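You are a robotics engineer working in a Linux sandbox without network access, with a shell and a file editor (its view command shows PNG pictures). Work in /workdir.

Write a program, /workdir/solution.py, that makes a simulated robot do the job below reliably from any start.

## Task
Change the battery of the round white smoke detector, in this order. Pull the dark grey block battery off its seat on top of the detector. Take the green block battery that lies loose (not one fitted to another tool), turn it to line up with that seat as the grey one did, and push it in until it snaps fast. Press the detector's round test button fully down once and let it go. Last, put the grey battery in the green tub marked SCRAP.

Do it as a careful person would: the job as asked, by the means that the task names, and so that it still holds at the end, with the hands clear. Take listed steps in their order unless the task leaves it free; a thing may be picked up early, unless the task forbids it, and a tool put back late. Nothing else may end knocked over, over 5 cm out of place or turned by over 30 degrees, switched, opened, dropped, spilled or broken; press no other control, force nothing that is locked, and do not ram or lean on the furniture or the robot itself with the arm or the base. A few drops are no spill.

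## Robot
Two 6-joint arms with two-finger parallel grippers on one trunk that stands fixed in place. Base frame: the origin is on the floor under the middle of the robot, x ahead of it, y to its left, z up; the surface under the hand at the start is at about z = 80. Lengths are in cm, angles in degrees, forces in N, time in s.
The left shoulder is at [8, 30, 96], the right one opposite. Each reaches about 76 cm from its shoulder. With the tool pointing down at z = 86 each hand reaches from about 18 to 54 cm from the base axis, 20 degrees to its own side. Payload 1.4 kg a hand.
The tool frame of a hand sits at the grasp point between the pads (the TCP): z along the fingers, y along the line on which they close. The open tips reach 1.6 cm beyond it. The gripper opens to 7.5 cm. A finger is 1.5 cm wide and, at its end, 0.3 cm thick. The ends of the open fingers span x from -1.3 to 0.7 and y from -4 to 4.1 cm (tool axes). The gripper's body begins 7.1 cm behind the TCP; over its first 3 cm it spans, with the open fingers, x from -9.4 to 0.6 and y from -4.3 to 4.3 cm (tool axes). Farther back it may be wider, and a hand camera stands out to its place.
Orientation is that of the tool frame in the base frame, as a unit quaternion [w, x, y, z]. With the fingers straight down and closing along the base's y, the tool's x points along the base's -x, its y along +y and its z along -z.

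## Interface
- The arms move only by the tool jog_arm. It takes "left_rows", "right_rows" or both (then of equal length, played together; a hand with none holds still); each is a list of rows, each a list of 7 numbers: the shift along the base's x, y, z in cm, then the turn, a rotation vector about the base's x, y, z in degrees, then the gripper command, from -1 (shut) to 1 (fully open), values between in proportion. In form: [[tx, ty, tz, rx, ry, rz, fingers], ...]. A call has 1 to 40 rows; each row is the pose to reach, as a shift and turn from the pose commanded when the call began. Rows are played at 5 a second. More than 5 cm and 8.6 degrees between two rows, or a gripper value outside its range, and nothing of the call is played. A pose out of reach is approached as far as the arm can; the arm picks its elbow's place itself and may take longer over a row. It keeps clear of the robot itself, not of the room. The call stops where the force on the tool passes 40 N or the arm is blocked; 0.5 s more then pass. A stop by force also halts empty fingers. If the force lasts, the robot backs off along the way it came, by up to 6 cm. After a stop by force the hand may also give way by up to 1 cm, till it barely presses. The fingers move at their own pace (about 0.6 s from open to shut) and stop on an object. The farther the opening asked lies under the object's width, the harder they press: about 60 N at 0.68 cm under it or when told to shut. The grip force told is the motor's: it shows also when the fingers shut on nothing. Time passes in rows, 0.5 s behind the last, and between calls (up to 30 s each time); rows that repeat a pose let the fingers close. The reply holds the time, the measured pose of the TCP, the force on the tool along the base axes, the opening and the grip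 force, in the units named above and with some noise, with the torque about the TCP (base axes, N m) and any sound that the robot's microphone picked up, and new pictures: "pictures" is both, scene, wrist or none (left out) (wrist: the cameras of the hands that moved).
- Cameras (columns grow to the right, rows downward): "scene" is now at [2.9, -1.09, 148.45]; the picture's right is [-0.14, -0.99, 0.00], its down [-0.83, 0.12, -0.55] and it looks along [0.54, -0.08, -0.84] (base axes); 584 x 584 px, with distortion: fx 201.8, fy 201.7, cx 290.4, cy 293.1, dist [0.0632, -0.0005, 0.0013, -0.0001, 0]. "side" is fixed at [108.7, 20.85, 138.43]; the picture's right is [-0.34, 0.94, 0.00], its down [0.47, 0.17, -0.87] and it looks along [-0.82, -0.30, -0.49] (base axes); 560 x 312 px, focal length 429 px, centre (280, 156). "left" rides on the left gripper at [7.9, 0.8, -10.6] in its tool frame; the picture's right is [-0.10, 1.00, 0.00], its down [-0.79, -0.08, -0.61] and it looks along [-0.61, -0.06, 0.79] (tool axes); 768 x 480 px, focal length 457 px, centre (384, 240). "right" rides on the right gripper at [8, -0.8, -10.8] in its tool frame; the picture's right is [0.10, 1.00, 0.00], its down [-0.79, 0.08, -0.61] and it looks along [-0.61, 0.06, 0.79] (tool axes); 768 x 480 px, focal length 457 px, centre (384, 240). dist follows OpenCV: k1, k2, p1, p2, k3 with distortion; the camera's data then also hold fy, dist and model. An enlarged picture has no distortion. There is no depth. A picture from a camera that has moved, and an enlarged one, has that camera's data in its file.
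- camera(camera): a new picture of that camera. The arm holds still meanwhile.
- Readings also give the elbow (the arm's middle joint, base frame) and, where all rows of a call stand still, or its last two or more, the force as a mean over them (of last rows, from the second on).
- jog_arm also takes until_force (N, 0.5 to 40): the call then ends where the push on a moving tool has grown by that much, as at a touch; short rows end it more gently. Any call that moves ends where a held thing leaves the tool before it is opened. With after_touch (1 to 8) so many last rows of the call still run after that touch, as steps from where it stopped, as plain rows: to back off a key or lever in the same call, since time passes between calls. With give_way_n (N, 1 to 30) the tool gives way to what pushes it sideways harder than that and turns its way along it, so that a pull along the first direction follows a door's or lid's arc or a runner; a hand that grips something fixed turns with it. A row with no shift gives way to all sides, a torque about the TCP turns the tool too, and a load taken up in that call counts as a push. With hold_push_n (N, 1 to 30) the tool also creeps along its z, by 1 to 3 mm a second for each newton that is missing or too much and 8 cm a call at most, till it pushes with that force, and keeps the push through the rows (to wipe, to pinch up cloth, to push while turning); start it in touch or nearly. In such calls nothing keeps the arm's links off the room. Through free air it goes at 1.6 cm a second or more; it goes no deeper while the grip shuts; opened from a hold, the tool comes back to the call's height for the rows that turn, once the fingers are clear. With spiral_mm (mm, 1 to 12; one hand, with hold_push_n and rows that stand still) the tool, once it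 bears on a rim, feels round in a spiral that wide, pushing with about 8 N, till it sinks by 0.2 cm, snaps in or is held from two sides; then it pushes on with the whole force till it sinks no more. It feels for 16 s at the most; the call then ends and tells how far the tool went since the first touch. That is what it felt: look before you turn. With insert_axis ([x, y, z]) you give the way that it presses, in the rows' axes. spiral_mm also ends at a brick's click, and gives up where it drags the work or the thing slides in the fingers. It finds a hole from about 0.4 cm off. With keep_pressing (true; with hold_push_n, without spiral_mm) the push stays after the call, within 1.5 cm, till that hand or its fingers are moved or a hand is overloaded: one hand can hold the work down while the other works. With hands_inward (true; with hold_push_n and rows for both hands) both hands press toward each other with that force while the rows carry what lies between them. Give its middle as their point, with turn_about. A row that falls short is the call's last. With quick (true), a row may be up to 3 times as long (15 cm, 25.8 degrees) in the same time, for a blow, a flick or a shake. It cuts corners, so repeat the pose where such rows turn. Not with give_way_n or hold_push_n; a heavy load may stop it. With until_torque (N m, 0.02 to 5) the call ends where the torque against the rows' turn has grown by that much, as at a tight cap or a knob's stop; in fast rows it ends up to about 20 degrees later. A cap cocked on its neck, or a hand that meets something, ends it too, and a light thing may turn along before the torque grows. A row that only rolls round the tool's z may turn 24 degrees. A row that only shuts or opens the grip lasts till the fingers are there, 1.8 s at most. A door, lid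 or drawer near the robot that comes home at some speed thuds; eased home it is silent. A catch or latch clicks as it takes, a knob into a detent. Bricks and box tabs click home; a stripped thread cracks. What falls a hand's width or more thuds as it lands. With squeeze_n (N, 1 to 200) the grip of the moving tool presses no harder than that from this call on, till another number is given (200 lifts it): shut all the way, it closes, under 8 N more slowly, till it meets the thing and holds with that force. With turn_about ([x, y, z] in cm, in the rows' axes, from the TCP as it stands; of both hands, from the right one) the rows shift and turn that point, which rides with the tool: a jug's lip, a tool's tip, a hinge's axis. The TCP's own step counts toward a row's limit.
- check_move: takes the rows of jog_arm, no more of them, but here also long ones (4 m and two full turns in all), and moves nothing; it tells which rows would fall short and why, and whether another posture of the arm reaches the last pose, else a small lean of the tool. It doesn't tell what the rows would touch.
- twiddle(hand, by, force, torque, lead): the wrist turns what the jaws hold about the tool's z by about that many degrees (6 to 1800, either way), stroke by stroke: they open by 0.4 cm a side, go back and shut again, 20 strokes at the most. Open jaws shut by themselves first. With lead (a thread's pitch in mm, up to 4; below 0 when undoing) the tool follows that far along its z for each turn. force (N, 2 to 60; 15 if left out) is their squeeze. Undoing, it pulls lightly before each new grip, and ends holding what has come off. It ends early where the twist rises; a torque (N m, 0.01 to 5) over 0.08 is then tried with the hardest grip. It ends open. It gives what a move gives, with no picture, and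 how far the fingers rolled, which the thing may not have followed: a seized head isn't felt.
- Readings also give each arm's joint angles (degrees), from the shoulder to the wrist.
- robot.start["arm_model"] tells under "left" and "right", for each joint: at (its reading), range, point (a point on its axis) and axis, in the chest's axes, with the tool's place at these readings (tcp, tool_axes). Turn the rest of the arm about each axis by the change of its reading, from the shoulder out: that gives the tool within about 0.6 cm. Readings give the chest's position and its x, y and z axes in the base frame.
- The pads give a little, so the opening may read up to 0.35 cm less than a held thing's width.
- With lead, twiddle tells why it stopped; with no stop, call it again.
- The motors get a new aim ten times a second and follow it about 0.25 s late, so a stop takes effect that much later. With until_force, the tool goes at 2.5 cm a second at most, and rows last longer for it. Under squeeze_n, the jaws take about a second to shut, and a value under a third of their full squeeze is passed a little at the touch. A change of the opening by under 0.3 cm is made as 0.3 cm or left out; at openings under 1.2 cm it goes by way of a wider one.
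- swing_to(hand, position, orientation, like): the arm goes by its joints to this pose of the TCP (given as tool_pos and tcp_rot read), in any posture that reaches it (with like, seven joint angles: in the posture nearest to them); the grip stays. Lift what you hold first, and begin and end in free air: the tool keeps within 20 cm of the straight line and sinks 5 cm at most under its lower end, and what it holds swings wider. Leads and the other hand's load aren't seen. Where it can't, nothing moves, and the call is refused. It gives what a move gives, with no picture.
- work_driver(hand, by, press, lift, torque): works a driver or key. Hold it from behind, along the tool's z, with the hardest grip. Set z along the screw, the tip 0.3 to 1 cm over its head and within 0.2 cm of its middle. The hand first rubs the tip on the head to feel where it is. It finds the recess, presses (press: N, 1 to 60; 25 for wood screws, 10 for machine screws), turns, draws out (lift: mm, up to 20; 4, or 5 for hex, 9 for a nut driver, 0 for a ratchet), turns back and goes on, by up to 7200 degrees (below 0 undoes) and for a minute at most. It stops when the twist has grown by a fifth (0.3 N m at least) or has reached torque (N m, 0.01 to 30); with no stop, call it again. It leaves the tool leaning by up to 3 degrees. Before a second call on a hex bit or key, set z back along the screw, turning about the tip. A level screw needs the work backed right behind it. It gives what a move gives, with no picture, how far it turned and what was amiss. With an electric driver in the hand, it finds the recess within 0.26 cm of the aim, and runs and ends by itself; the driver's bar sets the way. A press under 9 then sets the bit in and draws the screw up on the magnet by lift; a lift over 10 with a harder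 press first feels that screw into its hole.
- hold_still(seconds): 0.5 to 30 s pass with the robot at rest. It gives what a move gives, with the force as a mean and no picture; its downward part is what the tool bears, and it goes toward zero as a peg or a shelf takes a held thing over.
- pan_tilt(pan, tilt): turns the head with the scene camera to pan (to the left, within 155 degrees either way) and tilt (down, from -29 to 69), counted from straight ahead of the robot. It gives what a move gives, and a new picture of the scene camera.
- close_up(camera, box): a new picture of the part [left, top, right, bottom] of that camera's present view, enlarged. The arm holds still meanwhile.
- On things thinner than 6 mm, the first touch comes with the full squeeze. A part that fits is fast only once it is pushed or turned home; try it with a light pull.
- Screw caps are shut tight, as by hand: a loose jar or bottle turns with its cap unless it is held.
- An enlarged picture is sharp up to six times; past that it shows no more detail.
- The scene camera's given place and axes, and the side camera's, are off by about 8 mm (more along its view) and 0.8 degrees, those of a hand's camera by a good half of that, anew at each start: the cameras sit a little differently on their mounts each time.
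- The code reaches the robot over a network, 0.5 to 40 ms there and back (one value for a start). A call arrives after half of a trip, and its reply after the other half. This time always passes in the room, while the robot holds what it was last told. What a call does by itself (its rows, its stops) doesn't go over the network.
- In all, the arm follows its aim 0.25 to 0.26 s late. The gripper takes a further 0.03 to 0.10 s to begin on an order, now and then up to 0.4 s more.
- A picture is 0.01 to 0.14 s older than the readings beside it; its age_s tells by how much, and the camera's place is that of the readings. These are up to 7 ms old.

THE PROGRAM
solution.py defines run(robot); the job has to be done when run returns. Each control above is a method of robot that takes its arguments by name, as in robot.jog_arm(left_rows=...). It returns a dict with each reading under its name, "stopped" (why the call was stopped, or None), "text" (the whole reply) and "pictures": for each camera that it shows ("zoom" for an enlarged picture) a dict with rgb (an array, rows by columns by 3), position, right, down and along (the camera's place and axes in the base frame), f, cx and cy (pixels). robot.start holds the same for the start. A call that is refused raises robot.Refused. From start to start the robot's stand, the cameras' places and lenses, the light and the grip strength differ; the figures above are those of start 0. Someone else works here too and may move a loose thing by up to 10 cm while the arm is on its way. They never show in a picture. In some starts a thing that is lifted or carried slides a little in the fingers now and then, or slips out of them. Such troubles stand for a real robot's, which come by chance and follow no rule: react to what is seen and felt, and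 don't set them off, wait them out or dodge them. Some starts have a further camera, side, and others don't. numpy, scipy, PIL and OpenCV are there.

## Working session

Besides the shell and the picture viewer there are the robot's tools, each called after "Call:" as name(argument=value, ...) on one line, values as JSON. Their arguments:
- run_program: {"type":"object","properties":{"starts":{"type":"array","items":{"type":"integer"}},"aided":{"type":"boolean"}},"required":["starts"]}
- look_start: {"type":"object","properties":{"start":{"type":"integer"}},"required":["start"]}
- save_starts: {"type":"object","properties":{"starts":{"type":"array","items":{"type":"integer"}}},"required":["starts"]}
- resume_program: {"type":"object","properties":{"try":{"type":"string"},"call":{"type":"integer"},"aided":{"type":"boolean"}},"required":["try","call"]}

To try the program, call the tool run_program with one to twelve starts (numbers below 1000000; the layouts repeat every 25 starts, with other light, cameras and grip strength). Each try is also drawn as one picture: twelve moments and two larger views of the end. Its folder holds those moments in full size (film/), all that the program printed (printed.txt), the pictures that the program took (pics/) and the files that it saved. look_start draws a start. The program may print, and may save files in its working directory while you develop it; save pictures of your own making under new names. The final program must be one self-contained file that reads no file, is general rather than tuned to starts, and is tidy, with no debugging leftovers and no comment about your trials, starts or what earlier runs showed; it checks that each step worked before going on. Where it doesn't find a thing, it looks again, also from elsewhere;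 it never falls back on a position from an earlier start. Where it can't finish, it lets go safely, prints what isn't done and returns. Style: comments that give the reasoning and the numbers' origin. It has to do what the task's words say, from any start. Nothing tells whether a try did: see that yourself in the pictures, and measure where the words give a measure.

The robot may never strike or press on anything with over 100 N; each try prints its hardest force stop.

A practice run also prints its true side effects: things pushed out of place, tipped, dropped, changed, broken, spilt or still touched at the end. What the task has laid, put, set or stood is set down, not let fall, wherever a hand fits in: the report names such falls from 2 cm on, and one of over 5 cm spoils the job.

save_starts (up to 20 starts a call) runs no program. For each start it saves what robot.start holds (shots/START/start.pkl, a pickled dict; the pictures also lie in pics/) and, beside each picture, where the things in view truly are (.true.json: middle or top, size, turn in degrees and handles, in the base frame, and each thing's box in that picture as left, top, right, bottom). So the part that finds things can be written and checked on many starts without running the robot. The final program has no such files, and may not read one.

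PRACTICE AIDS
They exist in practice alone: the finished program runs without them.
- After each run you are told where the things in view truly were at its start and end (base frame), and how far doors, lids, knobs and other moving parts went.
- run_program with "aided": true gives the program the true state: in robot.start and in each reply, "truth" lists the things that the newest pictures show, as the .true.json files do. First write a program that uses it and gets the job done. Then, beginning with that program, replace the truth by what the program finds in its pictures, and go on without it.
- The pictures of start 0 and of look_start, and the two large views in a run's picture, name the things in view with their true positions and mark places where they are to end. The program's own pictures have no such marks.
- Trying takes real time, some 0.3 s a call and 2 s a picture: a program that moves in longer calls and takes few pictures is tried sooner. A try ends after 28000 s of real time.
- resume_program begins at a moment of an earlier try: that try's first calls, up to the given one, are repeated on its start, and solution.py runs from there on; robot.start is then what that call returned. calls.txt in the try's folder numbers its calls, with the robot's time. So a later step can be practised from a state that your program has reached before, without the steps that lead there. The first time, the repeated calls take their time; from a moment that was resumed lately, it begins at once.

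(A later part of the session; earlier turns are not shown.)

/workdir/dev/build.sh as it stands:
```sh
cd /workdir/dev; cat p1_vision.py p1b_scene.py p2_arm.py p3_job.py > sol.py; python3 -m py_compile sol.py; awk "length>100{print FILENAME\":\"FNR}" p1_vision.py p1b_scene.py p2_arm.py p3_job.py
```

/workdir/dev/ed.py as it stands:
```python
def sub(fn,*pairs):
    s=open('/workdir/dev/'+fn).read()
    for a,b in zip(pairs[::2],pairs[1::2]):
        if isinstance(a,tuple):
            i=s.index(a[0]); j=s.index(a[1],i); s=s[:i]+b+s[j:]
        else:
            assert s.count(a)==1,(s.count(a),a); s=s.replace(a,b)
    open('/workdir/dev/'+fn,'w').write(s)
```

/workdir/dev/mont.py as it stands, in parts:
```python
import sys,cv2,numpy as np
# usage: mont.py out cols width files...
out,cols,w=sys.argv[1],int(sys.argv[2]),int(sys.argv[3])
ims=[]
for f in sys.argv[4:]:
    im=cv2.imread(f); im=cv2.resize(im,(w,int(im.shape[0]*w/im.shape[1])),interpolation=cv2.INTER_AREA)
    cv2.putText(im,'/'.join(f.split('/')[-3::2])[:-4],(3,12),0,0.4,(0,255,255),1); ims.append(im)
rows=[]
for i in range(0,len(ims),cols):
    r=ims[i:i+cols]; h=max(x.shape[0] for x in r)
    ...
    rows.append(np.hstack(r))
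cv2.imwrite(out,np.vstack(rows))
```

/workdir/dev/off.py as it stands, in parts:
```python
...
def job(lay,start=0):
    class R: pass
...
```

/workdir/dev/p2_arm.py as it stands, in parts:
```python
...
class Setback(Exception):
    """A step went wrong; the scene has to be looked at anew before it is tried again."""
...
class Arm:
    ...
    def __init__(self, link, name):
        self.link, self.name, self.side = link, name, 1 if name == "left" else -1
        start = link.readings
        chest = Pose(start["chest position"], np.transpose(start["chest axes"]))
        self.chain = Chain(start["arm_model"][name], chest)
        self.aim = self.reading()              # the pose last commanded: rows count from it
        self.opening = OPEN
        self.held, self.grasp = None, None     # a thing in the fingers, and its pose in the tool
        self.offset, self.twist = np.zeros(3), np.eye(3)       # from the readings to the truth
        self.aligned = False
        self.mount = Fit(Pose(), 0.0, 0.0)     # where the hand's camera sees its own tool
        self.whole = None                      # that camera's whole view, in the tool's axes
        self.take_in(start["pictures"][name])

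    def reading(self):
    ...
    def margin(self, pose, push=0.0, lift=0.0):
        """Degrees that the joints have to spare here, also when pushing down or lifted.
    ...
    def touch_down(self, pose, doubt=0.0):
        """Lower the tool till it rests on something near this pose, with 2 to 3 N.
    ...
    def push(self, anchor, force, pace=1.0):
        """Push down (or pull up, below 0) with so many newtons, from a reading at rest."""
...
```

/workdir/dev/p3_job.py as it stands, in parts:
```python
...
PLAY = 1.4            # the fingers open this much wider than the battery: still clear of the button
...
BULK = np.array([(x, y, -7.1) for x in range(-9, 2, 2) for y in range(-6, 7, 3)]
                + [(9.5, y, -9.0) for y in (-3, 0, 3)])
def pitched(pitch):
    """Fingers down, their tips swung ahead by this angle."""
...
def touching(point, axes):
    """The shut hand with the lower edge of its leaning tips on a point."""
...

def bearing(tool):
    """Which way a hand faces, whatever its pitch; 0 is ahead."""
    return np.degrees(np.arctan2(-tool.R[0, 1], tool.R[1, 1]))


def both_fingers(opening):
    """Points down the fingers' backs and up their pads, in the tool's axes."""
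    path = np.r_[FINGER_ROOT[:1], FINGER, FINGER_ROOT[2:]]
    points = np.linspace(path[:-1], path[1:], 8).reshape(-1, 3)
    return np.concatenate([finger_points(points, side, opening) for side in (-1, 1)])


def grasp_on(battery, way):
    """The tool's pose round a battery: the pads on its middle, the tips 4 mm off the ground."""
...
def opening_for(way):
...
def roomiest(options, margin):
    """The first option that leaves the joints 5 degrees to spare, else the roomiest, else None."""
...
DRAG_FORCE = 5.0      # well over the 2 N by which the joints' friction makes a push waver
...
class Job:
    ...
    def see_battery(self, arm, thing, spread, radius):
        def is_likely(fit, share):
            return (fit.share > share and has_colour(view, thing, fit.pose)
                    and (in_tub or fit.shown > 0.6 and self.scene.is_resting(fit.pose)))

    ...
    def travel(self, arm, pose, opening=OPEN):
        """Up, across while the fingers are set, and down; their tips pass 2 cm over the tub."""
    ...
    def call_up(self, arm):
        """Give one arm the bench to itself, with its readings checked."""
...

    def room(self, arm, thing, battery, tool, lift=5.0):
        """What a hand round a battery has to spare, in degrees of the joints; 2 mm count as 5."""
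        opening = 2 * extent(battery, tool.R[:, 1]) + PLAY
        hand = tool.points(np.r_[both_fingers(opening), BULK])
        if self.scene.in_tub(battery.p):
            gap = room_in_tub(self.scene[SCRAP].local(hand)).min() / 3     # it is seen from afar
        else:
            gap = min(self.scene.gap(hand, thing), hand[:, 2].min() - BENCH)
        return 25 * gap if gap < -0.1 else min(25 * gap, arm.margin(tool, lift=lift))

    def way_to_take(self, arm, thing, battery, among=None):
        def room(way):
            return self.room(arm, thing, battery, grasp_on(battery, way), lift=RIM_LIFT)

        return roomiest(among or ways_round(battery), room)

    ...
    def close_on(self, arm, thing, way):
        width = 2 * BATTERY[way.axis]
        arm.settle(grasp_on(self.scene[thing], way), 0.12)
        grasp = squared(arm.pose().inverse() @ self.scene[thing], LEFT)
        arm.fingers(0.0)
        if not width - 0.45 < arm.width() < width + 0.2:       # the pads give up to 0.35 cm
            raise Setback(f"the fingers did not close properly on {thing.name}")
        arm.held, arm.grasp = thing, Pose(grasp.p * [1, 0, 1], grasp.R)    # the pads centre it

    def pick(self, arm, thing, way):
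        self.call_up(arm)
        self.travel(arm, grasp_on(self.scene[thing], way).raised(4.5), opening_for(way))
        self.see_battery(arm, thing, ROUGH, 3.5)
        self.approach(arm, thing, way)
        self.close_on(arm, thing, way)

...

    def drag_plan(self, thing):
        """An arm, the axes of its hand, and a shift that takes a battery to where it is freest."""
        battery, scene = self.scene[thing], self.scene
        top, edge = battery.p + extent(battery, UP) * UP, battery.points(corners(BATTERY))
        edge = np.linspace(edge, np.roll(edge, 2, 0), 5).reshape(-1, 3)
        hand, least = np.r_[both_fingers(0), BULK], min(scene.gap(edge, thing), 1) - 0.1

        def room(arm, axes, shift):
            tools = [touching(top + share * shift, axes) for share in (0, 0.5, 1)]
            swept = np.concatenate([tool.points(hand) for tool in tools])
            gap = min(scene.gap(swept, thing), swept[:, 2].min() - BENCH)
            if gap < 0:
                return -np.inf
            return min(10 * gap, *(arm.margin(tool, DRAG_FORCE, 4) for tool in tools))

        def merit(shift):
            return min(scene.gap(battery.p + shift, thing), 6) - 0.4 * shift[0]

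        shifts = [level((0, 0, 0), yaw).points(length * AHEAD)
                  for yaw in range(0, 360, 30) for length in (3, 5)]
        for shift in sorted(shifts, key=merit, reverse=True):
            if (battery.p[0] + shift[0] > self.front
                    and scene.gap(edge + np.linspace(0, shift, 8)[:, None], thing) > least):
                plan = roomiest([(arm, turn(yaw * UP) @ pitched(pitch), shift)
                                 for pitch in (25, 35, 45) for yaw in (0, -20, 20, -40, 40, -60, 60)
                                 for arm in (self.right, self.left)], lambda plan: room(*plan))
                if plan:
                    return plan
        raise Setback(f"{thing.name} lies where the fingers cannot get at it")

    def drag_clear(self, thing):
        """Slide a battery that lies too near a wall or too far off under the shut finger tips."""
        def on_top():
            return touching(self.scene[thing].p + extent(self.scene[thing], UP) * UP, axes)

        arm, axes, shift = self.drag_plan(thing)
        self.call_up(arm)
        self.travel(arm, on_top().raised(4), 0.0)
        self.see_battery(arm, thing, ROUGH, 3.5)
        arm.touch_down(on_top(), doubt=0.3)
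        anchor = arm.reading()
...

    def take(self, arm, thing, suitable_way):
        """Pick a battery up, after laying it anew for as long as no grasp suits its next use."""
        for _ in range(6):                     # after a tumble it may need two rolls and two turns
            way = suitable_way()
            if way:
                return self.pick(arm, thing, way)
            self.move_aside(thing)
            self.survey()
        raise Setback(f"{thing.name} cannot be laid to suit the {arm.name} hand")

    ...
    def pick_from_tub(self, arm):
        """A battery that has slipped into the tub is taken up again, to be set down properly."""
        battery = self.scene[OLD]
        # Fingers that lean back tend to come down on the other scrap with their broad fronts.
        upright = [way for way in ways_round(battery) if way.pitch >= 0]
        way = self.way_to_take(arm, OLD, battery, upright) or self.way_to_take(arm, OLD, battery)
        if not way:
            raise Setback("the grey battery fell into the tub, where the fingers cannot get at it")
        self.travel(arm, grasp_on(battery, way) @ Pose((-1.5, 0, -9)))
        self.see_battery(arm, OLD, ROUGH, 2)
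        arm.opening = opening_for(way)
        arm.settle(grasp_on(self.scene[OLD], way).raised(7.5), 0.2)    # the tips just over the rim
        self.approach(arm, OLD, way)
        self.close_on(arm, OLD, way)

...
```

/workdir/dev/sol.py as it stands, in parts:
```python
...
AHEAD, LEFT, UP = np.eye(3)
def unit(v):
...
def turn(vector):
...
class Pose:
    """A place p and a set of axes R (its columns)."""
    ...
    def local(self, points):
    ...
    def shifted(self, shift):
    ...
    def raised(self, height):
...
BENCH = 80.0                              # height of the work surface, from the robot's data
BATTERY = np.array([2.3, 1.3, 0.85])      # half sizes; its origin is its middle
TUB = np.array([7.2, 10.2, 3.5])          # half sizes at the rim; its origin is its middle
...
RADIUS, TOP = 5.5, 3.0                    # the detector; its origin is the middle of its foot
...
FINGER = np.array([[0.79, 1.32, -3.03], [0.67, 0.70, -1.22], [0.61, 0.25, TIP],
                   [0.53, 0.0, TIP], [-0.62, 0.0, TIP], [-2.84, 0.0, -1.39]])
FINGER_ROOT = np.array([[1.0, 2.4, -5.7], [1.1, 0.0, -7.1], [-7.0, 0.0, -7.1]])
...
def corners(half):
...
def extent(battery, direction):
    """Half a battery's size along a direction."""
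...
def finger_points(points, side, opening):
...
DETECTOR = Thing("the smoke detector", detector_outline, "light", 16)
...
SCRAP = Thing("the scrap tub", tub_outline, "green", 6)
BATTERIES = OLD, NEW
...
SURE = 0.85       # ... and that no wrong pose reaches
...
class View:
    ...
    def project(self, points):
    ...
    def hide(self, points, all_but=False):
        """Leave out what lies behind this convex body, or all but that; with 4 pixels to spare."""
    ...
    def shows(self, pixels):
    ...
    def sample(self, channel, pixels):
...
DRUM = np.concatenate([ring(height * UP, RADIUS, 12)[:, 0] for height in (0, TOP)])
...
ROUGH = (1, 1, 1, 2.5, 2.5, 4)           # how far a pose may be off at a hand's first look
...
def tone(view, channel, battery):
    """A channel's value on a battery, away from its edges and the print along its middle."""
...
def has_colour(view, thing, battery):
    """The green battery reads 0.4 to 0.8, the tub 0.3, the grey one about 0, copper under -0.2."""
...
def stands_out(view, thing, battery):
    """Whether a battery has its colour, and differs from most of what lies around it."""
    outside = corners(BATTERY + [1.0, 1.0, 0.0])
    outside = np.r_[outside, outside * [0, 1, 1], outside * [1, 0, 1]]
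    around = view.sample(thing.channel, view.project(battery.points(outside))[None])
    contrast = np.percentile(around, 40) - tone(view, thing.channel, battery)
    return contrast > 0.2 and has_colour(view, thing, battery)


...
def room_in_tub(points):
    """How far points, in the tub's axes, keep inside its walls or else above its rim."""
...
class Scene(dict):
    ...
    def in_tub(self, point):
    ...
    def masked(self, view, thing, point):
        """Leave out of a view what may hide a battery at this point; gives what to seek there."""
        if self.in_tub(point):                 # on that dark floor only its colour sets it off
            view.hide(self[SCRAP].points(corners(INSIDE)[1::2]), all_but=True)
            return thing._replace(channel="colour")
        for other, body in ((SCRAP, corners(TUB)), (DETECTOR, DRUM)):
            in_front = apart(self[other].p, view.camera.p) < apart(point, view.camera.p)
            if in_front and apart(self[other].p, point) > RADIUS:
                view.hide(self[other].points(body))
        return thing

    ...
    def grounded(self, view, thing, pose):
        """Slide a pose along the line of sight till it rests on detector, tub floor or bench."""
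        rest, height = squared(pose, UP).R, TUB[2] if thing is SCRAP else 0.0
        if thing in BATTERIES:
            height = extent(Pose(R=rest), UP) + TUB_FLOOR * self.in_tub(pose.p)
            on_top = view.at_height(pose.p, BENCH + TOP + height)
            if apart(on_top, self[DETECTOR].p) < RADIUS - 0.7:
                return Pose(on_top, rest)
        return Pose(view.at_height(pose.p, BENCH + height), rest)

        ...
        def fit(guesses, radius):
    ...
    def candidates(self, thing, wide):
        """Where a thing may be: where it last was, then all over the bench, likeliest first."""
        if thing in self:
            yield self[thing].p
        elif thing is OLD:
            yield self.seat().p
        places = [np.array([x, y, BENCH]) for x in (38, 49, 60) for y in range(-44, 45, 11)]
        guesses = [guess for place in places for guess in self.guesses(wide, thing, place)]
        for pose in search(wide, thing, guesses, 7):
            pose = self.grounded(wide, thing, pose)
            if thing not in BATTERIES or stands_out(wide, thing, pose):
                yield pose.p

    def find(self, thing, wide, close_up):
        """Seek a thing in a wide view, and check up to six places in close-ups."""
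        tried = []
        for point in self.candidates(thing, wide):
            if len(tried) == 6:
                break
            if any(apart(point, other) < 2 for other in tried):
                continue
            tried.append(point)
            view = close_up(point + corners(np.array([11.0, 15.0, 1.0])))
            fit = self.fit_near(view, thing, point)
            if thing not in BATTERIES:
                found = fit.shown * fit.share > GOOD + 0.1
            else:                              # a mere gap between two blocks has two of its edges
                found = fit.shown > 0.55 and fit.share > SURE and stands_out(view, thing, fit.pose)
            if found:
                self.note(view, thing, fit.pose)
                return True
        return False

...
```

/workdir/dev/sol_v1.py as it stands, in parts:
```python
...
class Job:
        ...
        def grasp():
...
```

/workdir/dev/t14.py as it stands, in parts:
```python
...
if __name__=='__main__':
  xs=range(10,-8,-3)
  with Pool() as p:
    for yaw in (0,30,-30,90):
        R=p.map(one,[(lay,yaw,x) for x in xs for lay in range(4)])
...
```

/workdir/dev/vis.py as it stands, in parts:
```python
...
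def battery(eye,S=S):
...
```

Call:
resume_program(try="043_start38", call=87, aided=true)

```text
start 38: the program crashed; ended at 209 s after 69 calls; force stops 0; side effects: none; picture: runs/046_start38/film.png
truly, at the start (base frame, cm): smoke detector middle [50.0, 0.0, 81.5], turned 0.0 degrees; smoke detector test button middle [50.0, -2.2, 83.4], slid to -0.0 (shut 0.0, open 0.4); grey block battery middle [50.0, 2.0, 83.9], turned 0.0 degrees; green offcut tub middle [52.0, -28.0, 83.5], turned -90.0 degrees; pipe offcut middle [49.2, -31.0, 81.1], turned -81.0 degrees; pipe offcut middle [49.2, -24.0, 81.1], turned -90.0 degrees; pipe offcut middle [52.2, -30.9, 81.1], turned -63.0 degrees; pipe offcut middle [52.2, -23.9, 81.1], turned -72.0 degrees; pipe offcut middle [55.2, -23.9, 81.1], turned -54.0 degrees; green block battery middle [50.0, 13.0, 80.8], turned 0.0 degrees; fixing batten middle [68.0, 27.0, 82.2], turned -90.0 degrees; skirting sample middle [67.5, -26.0, 85.9], turned -90.0 degrees; oak moulding middle [67.0, -49.0, 84.0], turned -90.0 degrees; stud offcut middle [68.0, 2.0, 83.1], turned -90.0 degrees; claw hammer middle [80.8, 21.3, 81.6], turned -90.0 degrees; dowel joint block middle [81.0, -30.0, 82.0], turned -90.0 degrees
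truly, at the end (base frame, cm): smoke detector middle [49.9, 0.0, 81.5], turned 0.0 degrees; smoke detector test button middle [50.0, -2.2, 83.4], slid to -0.0 (shut 0.0, open 0.4); grey block battery middle [51.0, -16.1, 80.8], turned 0.0 degrees; green offcut tub middle [52.0, -28.0, 83.5], turned -90.0 degrees; pipe offcut middle [49.2, -31.0, 81.1], turned -81.0 degrees; pipe offcut middle [52.2, -30.9, 81.1], turned -63.0 degrees; pipe offcut middle [49.2, -24.0, 81.1], turned -90.0 degrees; pipe offcut middle [52.2, -23.9, 81.1], turned -72.0 degrees; pipe offcut middle [55.2, -23.9, 81.1], turned -54.0 degrees; oak moulding middle [67.0, -49.0, 84.0], turned -90.0 degrees; fixing batten middle [68.0, 27.0, 82.2], turned -90.0 degrees; skirting sample middle [67.5, -26.0, 85.9], turned -90.0 degrees; green block battery middle [49.9, 2.0, 83.9], turned 0.0 degrees
truly, parts that move: smoke detector test button slides from 0 (shut) to 4 (open) mm: -0 at the start, -0 to 4 on the way, -0 at the end; drill driver chuck turns from 0 (shut) to 360 (open) degrees: -0 at the start, -0 to -0 on the way, -0 at the end; left screw head turns from 0 (shut) to 360 (open) degrees: -0 at the start, -0 to -0 on the way, -0 at the end; middle screw head turns from 0 (shut) to 360 (open) degrees: -0 at the start, -0 to -0 on the way, -0 at the end; sunk screw head turns from 0 (shut) to 360 (open) degrees: -0 at the start, -0 to -0 on the way, -0 at the end; proud nail slides from 0 (shut) to 16 (open) mm: 0 at the start, 0 to 0 on the way, 0 at the end; middle screw slides from 0 (shut) to 22 (open) mm: -0 at the start, -0 to -0 on the way, -0 at the end
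--- placing (1, -15.8, 0)
Traceback (most recent call last):
  File "solution.py", line 8, in run
    def run(robot): wrap.run(robot,main)
                    ~~~~~~~~^^^^^^^^^^^^
  File "/workdir/dev/wrap.py", line 72, in run
    try: (main or S.run)(robot)
         ~~~~~~~~~~~~~~~^^^^^^^
  File "solution.py", line 6, in main
    scen.grey(j,[(1,-15.8,0),(4,-16,0),(-2,-7.3,0),(1,-14.5,30),(4,-14.5,0),(-11,-12,-25)])
    ~~~~~~~~~^^^^^^^^^^^^^^^^^^^^^^^^^^^^^^^^^^^^^^^^^^^^^^^^^^^^^^^^^^^^^^^^^^^^^^^^^^^^^^
  File "/workdir/dev/scen.py", line 33, in grey
    j.survey(); S.print('--- TEST',c,wrap.tr('grey block battery'),'tub',wrap.tr('green offcut tub'))
    ~~~~~~~~^^
  File "/workdir/dev/wrap.py", line 11, in g
    r=f(*a,**k)
  File "/workdir/dev/sol.py", line 1054, in survey
    raise Setback(f"{thing.name} is not to be seen")
sol.Setback: the grey battery is not to be seen
```

```bash
cd /workdir; tail -42 runs/046_start38/log.txt | grep -e grey -e peer -e seek -e find_in | sed 's/ battery//; s/  */ /g' | cut -c1-130 | head -20; ls runs/046_start38/*.jpg | tail -22 | tr '\n' ' ' | sed 's#runs/046_start38/##g'
```

```text
[50 t188] find_in_tub False [51.0, -16.1, 80.8] y0.0 t0
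[51 t192] seek ['left', 'the grey']
[54 t194] locate grey 0.73/0.65 [ 51.8 -12.96 80.96] [84.3 3.5 8.1] d [ 0.1 -0.2 -0.2 -5.4 -3.2 3.2] | true [51.0, -16.1, 80.8] y0
[54 t194] above grey 0.73/0.65 [ 51.57 -12.57 81.3 ] [89.9 5.9 5.9] | true [51.0, -16.1, 80.8] y0.0 t0 o023
[55 t194] above grey 0.97/0.32 [53.3 7.77 82.3 ] [ 23.6 87.7 -23.6] | true [51.0, -16.1, 80.8] y0.0 t0 o024
[56 t194] above grey 0.97/0.33 [53.44 7.15 82.3 ] [-45.9 81.2 45.9] | true [51.0, -16.1, 80.8] y0.0 t0 o025
[57 t194] locate grey 0.77/0.63 [77.42 10.78 80.38] [90.5 2.1 5. ] d [ 0. 0. 0.1 0.6 -1.7 0.1] | true [51.0, -16.1, 80.8] y0.0 t0 
[57 t194] above grey 0.77/0.63 [76.05 11.09 81.3 ] [89.9 3.6 3.6] | true [51.0, -16.1, 80.8] y0.0 t0 o027
[58 t194] locate grey 0.71/1.00 [67.95 10.89 80.97] [ 68.1 67.5 -62.1] d [ 0.3 -0.1 -0.2 -0.1 -4.9 1.6] | true [51.0, -16.1, 80.8]
[58 t194] above grey 0.71/1.00 [66.35 11.34 82.3 ] [ 65.8 71.5 -65.8] | true [51.0, -16.1, 80.8] y0.0 t0 o029
[59 t194] locate grey 0.75/0.65 [ 51.9 -12.88 81.1 ] [95.3 2.5 -8.2] d [ 0.2 -0.1 -0.1 5.1 6.7 -7.5] | true [51.0, -16.1, 80.8] y0
[59 t194] above grey 0.75/0.65 [ 51.77 -12.66 81.3 ] [90. -2.8 -2.8] | true [51.0, -16.1, 80.8] y0.0 t0 o031
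[60 t201] seek ['right', 'the grey']
[63 t203] locate grey 0.59/1.00 [ 50.75 -14.15 80.67] [-0. 0.4 -0.2] d [-0. -0. 0. -0. 0.3 0.1] | true [51.0, -16.1, 80.8] y0.0 t0
[63 t203] above grey 0.59/1.00 [ 50.63 -14.2 80.85] [ 0. 0. -0.2] | true [51.0, -16.1, 80.8] y0.0 t0 o033
[64 t203] above grey 0.00/0.00 [69.53 13.3 82.3 ] [-29. 86.6 29. ] | true [51.0, -16.1, 80.8] y0.0 t0 o034
[65 t203] locate grey 0.72/1.00 [65.08 13.9 81.36] [ 40.1 83.5 -48.6] d [-0.3 -0.3 -0.9 -3.8 3.9 0.6] | true [51.0, -16.1, 80.8] y
[65 t203] above grey 0.72/1.00 [64. 12.78 82.3 ] [ 44.2 81.9 -44.2] | true [51.0, -16.1, 80.8] y0.0 t0 o036
[66 t203] locate grey 0.74/0.48 [78.74 26.79 81.79] [76. 62.2 54.3] d [-0.2 0. 0.2 -2.3 3.9 0. ] | true [51.0, -16.1, 80.8] y0.0 t
[66 t203] above grey 0.74/0.48 [79.55 27.61 81.3 ] [75.7 58.2 58.2] | true [51.0, -16.1, 80.8] y0.0 t0 o038
o019.jpg o020.jpg o021.jpg o022.jpg o023.jpg o024.jpg o025.jpg o026.jpg o027.jpg o028.jpg o029.jpg o030.jpg o031.jpg o032.jpg o033.jpg o034.jpg o035.jpg o036.jpg o037.jpg o038.jpg o039.jpg o040.jpg 
```

```bash
cd /workdir; grep 'above grey' runs/046_start38/log.txt | sed 's/ battery//; s/  */ /g' | cut -c1-130 | sed -n 2,6p; R=runs/046_start38; python3 dev/mont.py view/a.jpg 3 500 $(grep 'above grey' $R/log.txt | sed -n 2,3p | awk -v R=$R '{print R"/"$NF".jpg"}') $R/o033.jpg
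```

```text
[8 t124] above grey 0.90/1.00 [41.95 -8.34 80.85] [0. 0. 0.1] | true [41.9, -9.9, 80.8] y0.0 t0 o004
[43 t178] above grey 1.00/1.00 [ 51. -14.45 80.85] [ 0. 0. -0.2] | true [51.0, -16.1, 80.8] y0.0 t0 o011
[44 t178] above grey 0.76/1.00 [ 28.94 -17.23 82.3 ] [-44.6 81.7 44.6] | true [51.0, -16.1, 80.8] y0.0 t0 o013
[45 t178] above grey 0.70/1.00 [ 32.97 -31.64 80.85] [ 0. 0. -89.4] | true [51.0, -16.1, 80.8] y0.0 t0 o015
[46 t178] above grey 0.00/0.00 [ 49.98 -39.84 81.3 ] [ 89. -15.9 -15.9] | true [51.0, -16.1, 80.8] y0.0 t0 o016
```

View /workdir/view/a.jpg

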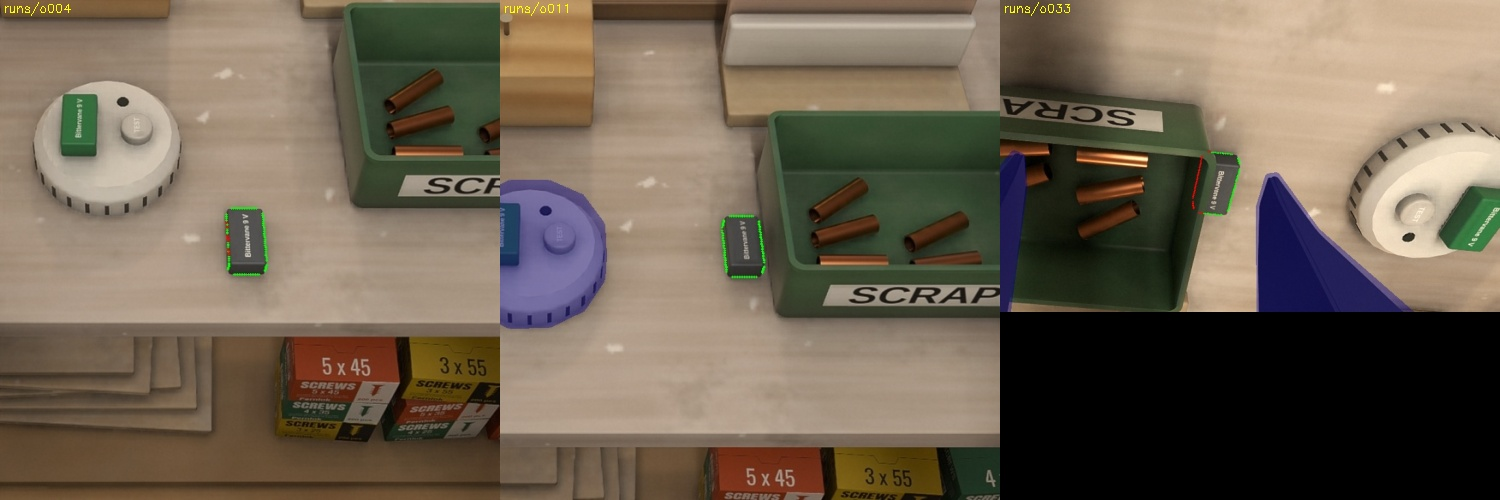

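```bash
cd /workdir/dev; cat > /tmp/e.py <<'E'
from ed import sub
sub('p1b_scene.py',
'''    outside = np.r_[outside, outside * [0, 1, 1], outside * [1, 0, 1]]
    around = view.sample(thing.channel, view.project(battery.points(outside))[None])
    contrast = np.percentile(around, 40) - tone(view, thing.channel, battery)
    return contrast > 0.2 and has_colour(view, thing, battery)
''','''    pixels = view.project(battery.points(np.r_[outside, outside * [0, 1, 1], outside * [1, 0, 1]]))
    around = view.sample(thing.channel, pixels[None])[0, view.shows(pixels)]
    return (len(around) >= len(pixels) / 2 and has_colour(view, thing, battery)
            and np.percentile(around, 40) - tone(view, thing.channel, battery) > 0.2)
''',
('''        for other, body in ((SCRAP, corners(TUB)), (DETECTOR, DRUM)):''','''        return thing

    # On the bench'''),
'''        view.hide(self[SCRAP].points(corners(TUB)))            # no edge shows against it either
        outward = (point - self[DETECTOR].p) * [1, 1, 0]
        if np.linalg.norm(outward) > RADIUS and outward @ (view.camera.p - point) < 0:
            view.hide(self[DETECTOR].points(DRUM))
''',
'''        places = [np.array([x, y, BENCH]) for x in (38, 49, 60)''','''        if thing in BATTERIES:
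            wide.hide(self[SCRAP].points(corners(TUB)))
        places = [np.array([x, y, BENCH]) for x in (38, 49, 60)''',
'fit.shown > 0.55 and fit.share > SURE','fit.shown > 0.5 and fit.share > SURE')
sub('p3_job.py',
('def both_fingers(opening):','    return np.concatenate([finger_points(points'),
'''def both_fingers(opening):
    """Points all over the fingers, in the tool's axes."""
    vertices = np.r_[FINGER, FINGER_ROOT]
    points = np.linspace(vertices[:, None], vertices, 7).reshape(-1, 3)
''',
'fit.shown > 0.6 and self.scene.is_resting','fit.shown > 0.5 and self.scene.is_resting')
E
PYTHONPATH=. python3 /tmp/e.py; cd ..; sh dev/build.sh; cat dev/t6.py; grep -n "def masked" -A12 dev/sol.py
```

```text
p3_job.py:218
# offline: head finds on the wide zoom + close-ups of earlier runs
from t3 import *
import time
for d in sorted(glob.glob('/workdir/runs/02[012]_*')):
    s=int(d.split('start')[1]); det=lay(s); z=sorted(glob.glob(d+'/pics/*zoom.png'))
    wide=S.View.of(load(z[0])); sc=S.Scene()
    true={S.DETECTOR:det,S.SCRAP:det+(2,-28,3.5),S.OLD:det+(0,2,3.95),S.NEW:det+(0,13,.85)}
    views=[S.View.of(load(f)) for f in z[1:6]]
    for thing in (S.DETECTOR,S.SCRAP,S.OLD,S.NEW):
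        used=[]
        def close(around):
            c=around.mean(0)
            v=min(views+[wide],key=lambda v:np.linalg.norm(v.project(c)-v.centre*0-v.size/2)/v.focal+(0.1 if v is wide else 0))
            used.append(('w' if v is wide else views.index(v),c[:2].round()))
            return v
        t=time.time(); ok=sc.find(thing,wide,close)
        print(s,thing.name,ok,(sc[thing].p-true[thing],S.angles(sc[thing].R).round(1)) if ok else '',[u[0] for u in used],f'{time.time()-t:.1f}s')
        if not ok: break
498:    def masked(self, view, thing, point):
499-        """Leave out of a view what may hide a battery at this point; gives what to seek there."""
500-        if self.in_tub(point):                 # on that dark floor only its colour sets it off
501-            view.hide(self[SCRAP].points(corners(INSIDE)[1::2]), all_but=True)
502-            return thing._replace(channel="colour")
503-        view.hide(self[SCRAP].points(corners(TUB)))            # no edge shows against it either
504-        outward = (point - self[DETECTOR].p) * [1, 1, 0]
505-        if np.linalg.norm(outward) > RADIUS and outward @ (view.camera.p - point) < 0:
506-            view.hide(self[DETECTOR].points(DRUM))
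507-        return thing
508-
509-    # On the bench
510-
```

Call:
resume_program(try="043_start38", call=87, aided=true)

```text
start 38: the program ran to its end; ended at 542 s after 279 calls; force stops 0; side effects: none; picture: runs/047_start38/film.png
truly, at the start (base frame, cm): smoke detector middle [50.0, 0.0, 81.5], turned 0.0 degrees; smoke detector test button middle [50.0, -2.2, 83.4], slid to -0.0 (shut 0.0, open 0.4); grey block battery middle [50.0, 2.0, 83.9], turned 0.0 degrees; green offcut tub middle [52.0, -28.0, 83.5], turned -90.0 degrees; pipe offcut middle [49.2, -31.0, 81.1], turned -81.0 degrees; pipe offcut middle [49.2, -24.0, 81.1], turned -90.0 degrees; pipe offcut middle [52.2, -30.9, 81.1], turned -63.0 degrees; pipe offcut middle [52.2, -23.9, 81.1], turned -72.0 degrees; pipe offcut middle [55.2, -23.9, 81.1], turned -54.0 degrees; green block battery middle [50.0, 13.0, 80.8], turned 0.0 degrees; fixing batten middle [68.0, 27.0, 82.2], turned -90.0 degrees; skirting sample middle [67.5, -26.0, 85.9], turned -90.0 degrees; oak moulding middle [67.0, -49.0, 84.0], turned -90.0 degrees; stud offcut middle [68.0, 2.0, 83.1], turned -90.0 degrees; claw hammer middle [80.8, 21.3, 81.6], turned -90.0 degrees; dowel joint block middle [81.0, -30.0, 82.0], turned -90.0 degrees
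truly, at the end (base frame, cm): smoke detector middle [49.9, 0.0, 81.5], turned 0.0 degrees; smoke detector test button middle [50.0, -2.2, 83.4], slid to -0.0 (shut 0.0, open 0.4); grey block battery middle [51.0, -16.1, 80.8], turned 0.0 degrees; green offcut tub middle [52.0, -28.0, 83.5], turned -90.0 degrees; pipe offcut middle [49.2, -31.0, 81.1], turned -81.0 degrees; pipe offcut middle [52.2, -30.9, 81.1], turned -63.0 degrees; pipe offcut middle [49.2, -24.0, 81.1], turned -90.0 degrees; pipe offcut middle [52.2, -23.9, 81.1], turned -72.0 degrees; pipe offcut middle [55.2, -23.9, 81.1], turned -54.0 degrees; oak moulding middle [67.0, -49.0, 84.0], turned -90.0 degrees; fixing batten middle [68.0, 27.0, 82.2], turned -90.0 degrees; skirting sample middle [67.5, -26.0, 85.9], turned -90.0 degrees; sunk screw head middle [68.0, 17.0, 84.4], turned to -0.0 degrees (shut 0.0, open 360.0); green block battery middle [49.9, 2.0, 83.9], turned 0.0 degrees
truly, parts that move: smoke detector test button slides from 0 (shut) to 4 (open) mm: -0 at the start, -0 to -0 on the way, -0 at the end; proud nail slides from 0 (shut) to 16 (open) mm: 0 at the start, 0 to 0 on the way, 0 at the end; sunk screw head turns from 0 (shut) to 360 (open) degrees: -0 at the start, -0 to -0 on the way, -0 at the end; left screw head turns from 0 (shut) to 360 (open) degrees: -0 at the start, -0 to -0 on the way, -0 at the end; middle screw head turns from 0 (shut) to 360 (open) degrees: -0 at the start, -0 to -0 on the way, -0 at the end
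--- placing (1, -15.8, 0)
--- TEST (1, -15.8, 0) [51.0, -16.1, 80.8] y0.0 t0 tub [52.0, -28.0, 83.5] y-90.0 t0
setback: the grey battery is not where it was
setback: the grey battery is not where it was
setback: the grey battery is not where it was
setback: the grey battery is not where it was
setback: the grey battery is not where it was
GAVE UP
done: pull off the grey battery
done: snap in the green battery
done: press the test button
setback: the grey battery is not where it was
setback: the grey battery is not where it was
setback: the grey battery is not where it was
setback: the grey battery is not where it was
setback: the grey battery is not where it was
setback: the grey battery is not where it was
setback: the grey battery is not where it was
setback: the grey battery is not where it was
setback: the grey battery is not where it was
setback: the grey battery is not where it was
setback: the grey battery is not where it was
setback: the grey battery is not where it was
setback: the grey battery is not where it was
setback: the grey battery is not where it was
NOT DONE: put the grey battery in the tub
```

```bash
cd /workdir; R=runs/047_start38; awk '/--- TEST/{p=1} p' $R/log.txt | grep -v -e mount -e let_go -e oriented -e 'above smoke' -e 'above green' | sed 's/ battery//; s/  */ /g' | cut -c1-160 | head -14;  python3 dev/mont.py view/a.jpg 2 600 $(awk '/--- TEST/{p=1} p' $R/log.txt | grep 'locate grey' | sed -n '1p;2p' | awk -v R=$R '{print R"/"$NF".jpg"}')
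```

```text
[45 t177] >> --- TEST (1, -15.8, 0) [51.0, -16.1, 80.8] y0.0 t0 tub [52.0, -28.0, 83.5] y-90.0 t0
[45 t177] survey []
[48 t177] above scrap tub 1.00/1.00 [ 51.92 -26.23 83.5 ] [ 0. 0. -0.] | true [52.0, -28.0, 83.5] y-90.0 t0 o014
[49 t177] above grey 1.00/0.64 [ 50.94 -14.42 80.85] [-0. 0. 0.5] | true [51.0, -16.1, 80.8] y0.0 t0 o015
[50 t177] take ['right', 'the grey', <function grey.<locals>.test.<locals>.<lambda> at 0x7f0979c9bc40>]
[50 t177] move_aside ['the grey']
[50 t177] pick ['right', 'the grey', (0, -1, 0)]
[52 t184] locate smoke detector 0.89/0.89 [49.95 1.62 79.99] [ 0.2 -0. 0.5] d [-0. 0.1 -0. 0.2 -0. 0.1] | true [49.9, 0.0, 81.5] y0.0 t0 o017
[52 t184] align right [-0.16 1.67 0.34] [-0.2 -1.8 -1.7]
[55 t190] locate grey 0.00/0.00 [ 50.94 -14.42 80.85] [-0. 0. 0.5] d [0. 0. 0. 0. 0. 0.] | true [51.0, -16.1, 80.8] y0.0 t0 o018
[55 t190] locate grey 0.00/0.00 [ 50.94 -14.42 80.85] [-0. 0. 0.5] d [0. 0. 0. 0. 0. 0.] | true [51.0, -16.1, 80.8] y0.0 t0 o019
[55 t190] locate grey 0.00/0.00 [ 50.94 -14.42 80.85] [90. 0.4 0.4] d [0. 0. 0. 0. 0. 0.] | true [51.0, -16.1, 80.8] y0.0 t0 o020
[55 t190] locate grey 0.00/0.00 [ 50.94 -14.42 80.85] [-0.4 90. 0.4] d [0. 0. 0. 0. 0. 0.] | true [51.0, -16.1, 80.8] y0.0 t0 o021
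[55 t190] >> setback: the grey is not where it was
```

View /workdir/view/a.jpg

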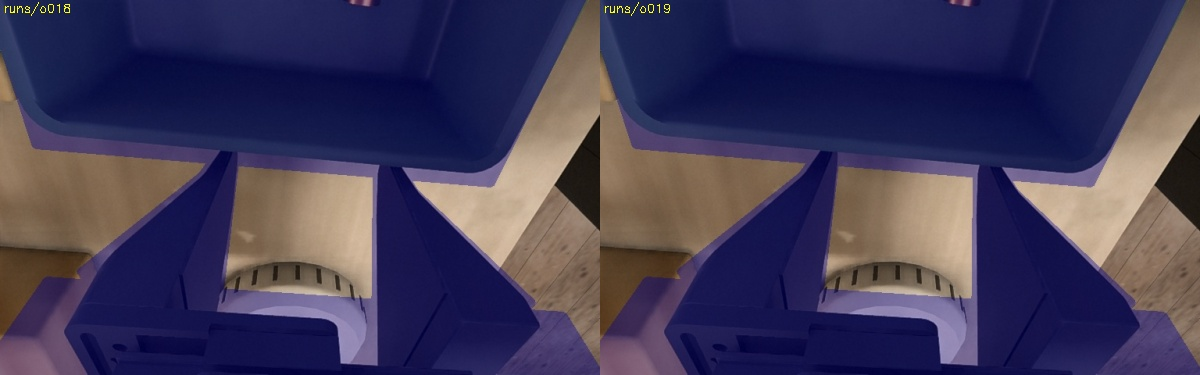

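```bash
cd /workdir/dev; cat > /tmp/e.py <<'E'
from ed import sub
sub('p2_arm.py',
'''        self.aligned = False
        self.mount''','''        self.aligned = False
        self.tried = []                        # tool poses that have not led to a grasp
        self.mount''')
sub('p3_job.py',
('    def room(self, arm, thing, battery, tool, lift=5.0):','    def way_to_take('),
'''    def room(self, arm, thing, battery, tool, lift=5.0, drag=0.0):
        """What a hand at a battery has to spare, in degrees of the joints; 2 mm count as 5.

        On the bench, its camera must also see the battery as it comes down.
        """
        if any(np.all(np.abs(tool - other) < (1.5, 1.5, 1.5, 4, 4, 4)) for other in arm.tried):
            return -np.inf
        opening = 0.0 if drag else 2 * extent(battery, tool.R[:, 1]) + PLAY
        hand = tool.points(np.r_[both_fingers(opening), BULK])
        if self.scene.in_tub(battery.p):
            gap = room_in_tub(self.scene[SCRAP].local(hand)).min() / 3     # it is seen from afar
        else:
            eye = tool.raised(2).points(arm.whole.camera.p)
            sight = np.linspace(eye, battery.points(corners(0.6 * BATTERY)), 30).reshape(-1, 3)
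            gap = min(self.scene.gap(np.r_[hand, sight], thing), hand[:, 2].min() - BENCH)
        return 25 * gap if gap < -0.1 else min(25 * gap, arm.margin(tool, drag, lift))

''',
'''        arm.held, arm.grasp = thing, Pose(grasp.p * [1, 0, 1], grasp.R)    # the pads centre it
''','''        arm.held, arm.grasp = thing, Pose(grasp.p * [1, 0, 1], grasp.R)    # the pads centre it
        arm.tried.clear()
''',
'''        self.call_up(arm)
        self.travel(arm, grasp_on(self.scene[thing], way).raised(4.5), opening_for(way))
''','''        self.call_up(arm)
        arm.tried.append(grasp_on(self.scene[thing], way))
        self.travel(arm, arm.tried[-1].raised(4.5), opening_for(way))
''',
'''        self.travel(arm, grasp_on(battery, way) @ Pose((-1.5, 0, -9)))
''','''        arm.tried.append(grasp_on(battery, way))
        self.travel(arm, arm.tried[-1] @ Pose((-1.5, 0, -9)))
''',
'''def bearing(tool):''','''def on_top_of(battery, axes):
    return touching(battery.p + extent(battery, UP) * UP, axes)


def bearing(tool):''',
('    def drag_plan(self, thing):','    def take(self, arm'),
'''    def drag_plan(self, thing):
        """An arm, the axes of its hand, and a shift that takes a battery to where it is freer."""
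        def room(arm, axes, shift):
            stages = (battery.shifted(share * shift) for share in (0, 0.5, 1))
            return min(self.room(arm, thing, stage, on_top_of(stage, axes), 4, DRAG_FORCE)
                       for stage in stages)

        def merit(shift):                      # away from other things, and toward the robot
            return min(scene.gap(battery.p + shift, thing), 6) - 0.4 * shift[0]

        scene, battery = self.scene, self.scene[thing]
        body = battery.points(corners(BATTERY))
        body = np.linspace(body[:, None], body, 5).reshape(-1, 3)
        shifts = [length * turn(yaw * UP) @ AHEAD for yaw in range(0, 360, 30) for length in (3, 5)]
        for shift in sorted(shifts, key=merit, reverse=True):
            gaps = [scene.gap(body + share * shift, thing) for share in np.linspace(0, 1, 8)]
            if battery.p[0] + shift[0] > self.front and min(gaps) > min(gaps[0], 1) - 0.1:
                plan = roomiest([(arm, turn(yaw * UP) @ pitched(pitch), shift)
                                 for pitch in (25, 35, 45) for yaw in (0, -20, 20, -40, 40, -60, 60)
                                 for arm in (self.right, self.left)], lambda plan: room(*plan))
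                if plan:
                    return plan
        raise Setback(f"{thing.name} lies where the fingers cannot get at it")

    def drag_clear(self, thing):
        """Slide a battery that lies too near a wall, or too far off, under the shut finger tips."""
        arm, axes, shift = self.drag_plan(thing)
        self.call_up(arm)
        arm.tried.append(on_top_of(self.scene[thing], axes))
        self.travel(arm, arm.tried[-1].raised(4), 0.0)
        self.see_battery(arm, thing, ROUGH, 3.5)
        arm.touch_down(on_top_of(self.scene[thing], axes), doubt=0.3)
        anchor = arm.reading()
        arm.push(anchor, DRAG_FORCE)
        # The arm gives about 2 cm before the battery begins to slide.
        arm.push(anchor.shifted(shift + 2 * unit(shift)), DRAG_FORCE, 0.5)
        arm.push(arm.reading(), 0)
        self.scene[thing] = self.scene[thing].shifted(shift)

''')
E
PYTHONPATH=. python3 /tmp/e.py; cd ..; sh dev/build.sh; cd dev; sed -i 's/(0,30,-30,90)/(0,30,90)/; s/range(10,-8,-3)/range(7,-8,-3)/' t14.py; time python3 t14.py
```

```text
p3_job.py:222
yaw 0
   7 |   dd....mdd |   d......dd |   do.....dd |   dd.....dd
   4 |     d....dd |     o....dd |     o....dd |     d....dd
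   1 |     D....dd |     oo...dd |     oo...Ld |     o....dd
  -2 |     d....LL |     o....md |     o....LL |     o....dd
  -5 |     ......L |     ......d |     ......L |     ......L
yaw 30
   7 |   dd.Ldddd  |   d...dddm  |   d...LLmm  |   dd..dddd 
   4 |     d...Ld  |     d...oo  |     d....o  |     d...dd 
   1 |      ...LL  |      ...oo  |      ...oo  |      ...Lm 
  -2 |      ...LL  |      ...oo  |      ...oo  |      ...oo 
  -5 |     .....oo |     .....oo |     .....oo |     .....oo
yaw 90
   7 | ddddoooodd  | dddooooodd  | dd..oooodd  | ddddoooodd 
   4 |     dDoodd  |     .doodd  |     ..oomd  |     ddoodd 
   1 |      DooLd  |      .oomd  |      .oo.L  |      doodd 
  -2 |      ooooL  |      .oo.m  |      .oo.L  |      ooood 
  -5 |     oooooL  |     ooooo.  |     ooooo.  |     oooooL 
real	0m39.826s
user	1m13.981s
sys	0m0.775s
```

Call:
resume_program(try="043_start38", call=87, aided=true)

```text
start 38: the program ran to its end; ended at 740 s after 516 calls; force stops 0; side effects: none; picture: runs/048_start38/film.png
truly, at the start (base frame, cm): smoke detector middle [50.0, 0.0, 81.5], turned 0.0 degrees; smoke detector test button middle [50.0, -2.2, 83.4], slid to -0.0 (shut 0.0, open 0.4); grey block battery middle [50.0, 2.0, 83.9], turned 0.0 degrees; green offcut tub middle [52.0, -28.0, 83.5], turned -90.0 degrees; pipe offcut middle [49.2, -31.0, 81.1], turned -81.0 degrees; pipe offcut middle [49.2, -24.0, 81.1], turned -90.0 degrees; pipe offcut middle [52.2, -30.9, 81.1], turned -63.0 degrees; pipe offcut middle [52.2, -23.9, 81.1], turned -72.0 degrees; pipe offcut middle [55.2, -23.9, 81.1], turned -54.0 degrees; green block battery middle [50.0, 13.0, 80.8], turned 0.0 degrees; fixing batten middle [68.0, 27.0, 82.2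], turned -90.0 degrees; skirting sample middle [67.5, -26.0, 85.9], turned -90.0 degrees; oak moulding middle [67.0, -49.0, 84.0], turned -90.0 degrees; stud offcut middle [68.0, 2.0, 83.1], turned -90.0 degrees; claw hammer middle [80.8, 21.3, 81.6], turned -90.0 degrees; dowel joint block middle [81.0, -30.0, 82.0], turned -90.0 degrees
truly, at the end (base frame, cm): smoke detector middle [49.9, 0.0, 81.5], turned 0.0 degrees; smoke detector test button middle [50.0, -2.2, 83.4], slid to -0.0 (shut 0.0, open 0.4); grey block battery middle [44.4, -12.1, 80.8], turned -4.0 degrees; green offcut tub middle [52.0, -28.7, 83.5], turned -90.0 degrees; pipe offcut middle [49.2, -31.7, 81.2], turned -81.0 degrees; pipe offcut middle [52.1, -31.6, 81.2], turned -63.0 degrees; pipe offcut middle [49.2, -24.7, 81.2], turned -90.0 degrees; pipe offcut middle [52.2, -24.6, 81.2], turned -72.0 degrees; pipe offcut middle [55.1, -24.6, 81.2], turned -54.0 degrees; middle screw head middle [68.0, 27.0, 86.6], turned to -0.0 degrees (shut 0.0, open 360.0); oak moulding middle [67.0, -49.0, 84.0], turned -90.0 degrees; middle screw middle [68.0, 27.0, 85.3], slid to -0.0 (shut 0.0, open 2.2); fixing batten middle [68.0, 27.0, 82.2], turned -90.0 degrees; skirting sample middle [67.5, -26.0, 85.9], turned -90.0 degrees; green block battery middle [49.9, 2.0, 83.9], turned 0.0 degrees; sunk screw head middle [68.0, 17.0, 84.4], turned to -0.0 degrees (shut 0.0, open 360.0)
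truly, parts that move: smoke detector test button slides from 0 (shut) to 4 (open) mm: -0 at the start, -0 to -0 on the way, -0 at the end; proud nail slides from 0 (shut) to 16 (open) mm: 0 at the start, 0 to 0 on the way, 0 at the end; sunk screw head turns from 0 (shut) to 360 (open) degrees: -0 at the start, -0 to -0 on the way, -0 at the end; left screw head turns from 0 (shut) to 360 (open) degrees: -0 at the start, -0 to -0 on the way, -0 at the end; middle screw head turns from 0 (shut) to 360 (open) degrees: -0 at the start, -0 to -0 on the way, -0 at the end; middle screw slides from 0 (shut) to 22 (open) mm: -0 at the start, -0 to -0 on the way, -0 at the end; left screw slides from 0 (shut) to 22 (open) mm: -0 at the start, -0 to -0 on the way, -0 at the end
--- placing (1, -15.8, 0)
--- TEST (1, -15.8, 0) [50.4, -15.9, 80.8] y-2.0 t0 tub [52.1, -28.5, 83.5] y-91.0 t0
setback: the right hand does not get to its place
setback: the right hand does not get to its place
setback: there is no room to lay the grey battery aside
setback: the right hand does not get to its place
setback: the right hand does not get to its place
GAVE UP
done: pull off the grey battery
done: snap in the green battery
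done: press the test button
setback: the right hand does not get to its place
setback: the right hand does not get to its place
setback: the right hand does not get to its place
setback: the right hand does not get to its place
setback: the left arm does not reach that far
setback: the right hand does not get to its place
setback: the right hand does not get to its place
setback: the grey battery lies otherwise than expected
setback: the right hand does not get to its place
setback: the right hand does not get to its place
setback: the right hand does not get to its place
setback: the grey battery lies otherwise than expected
setback: the right hand does not get to its place
setback: the right hand does not get to its place
NOT DONE: put the grey battery in the tub
```

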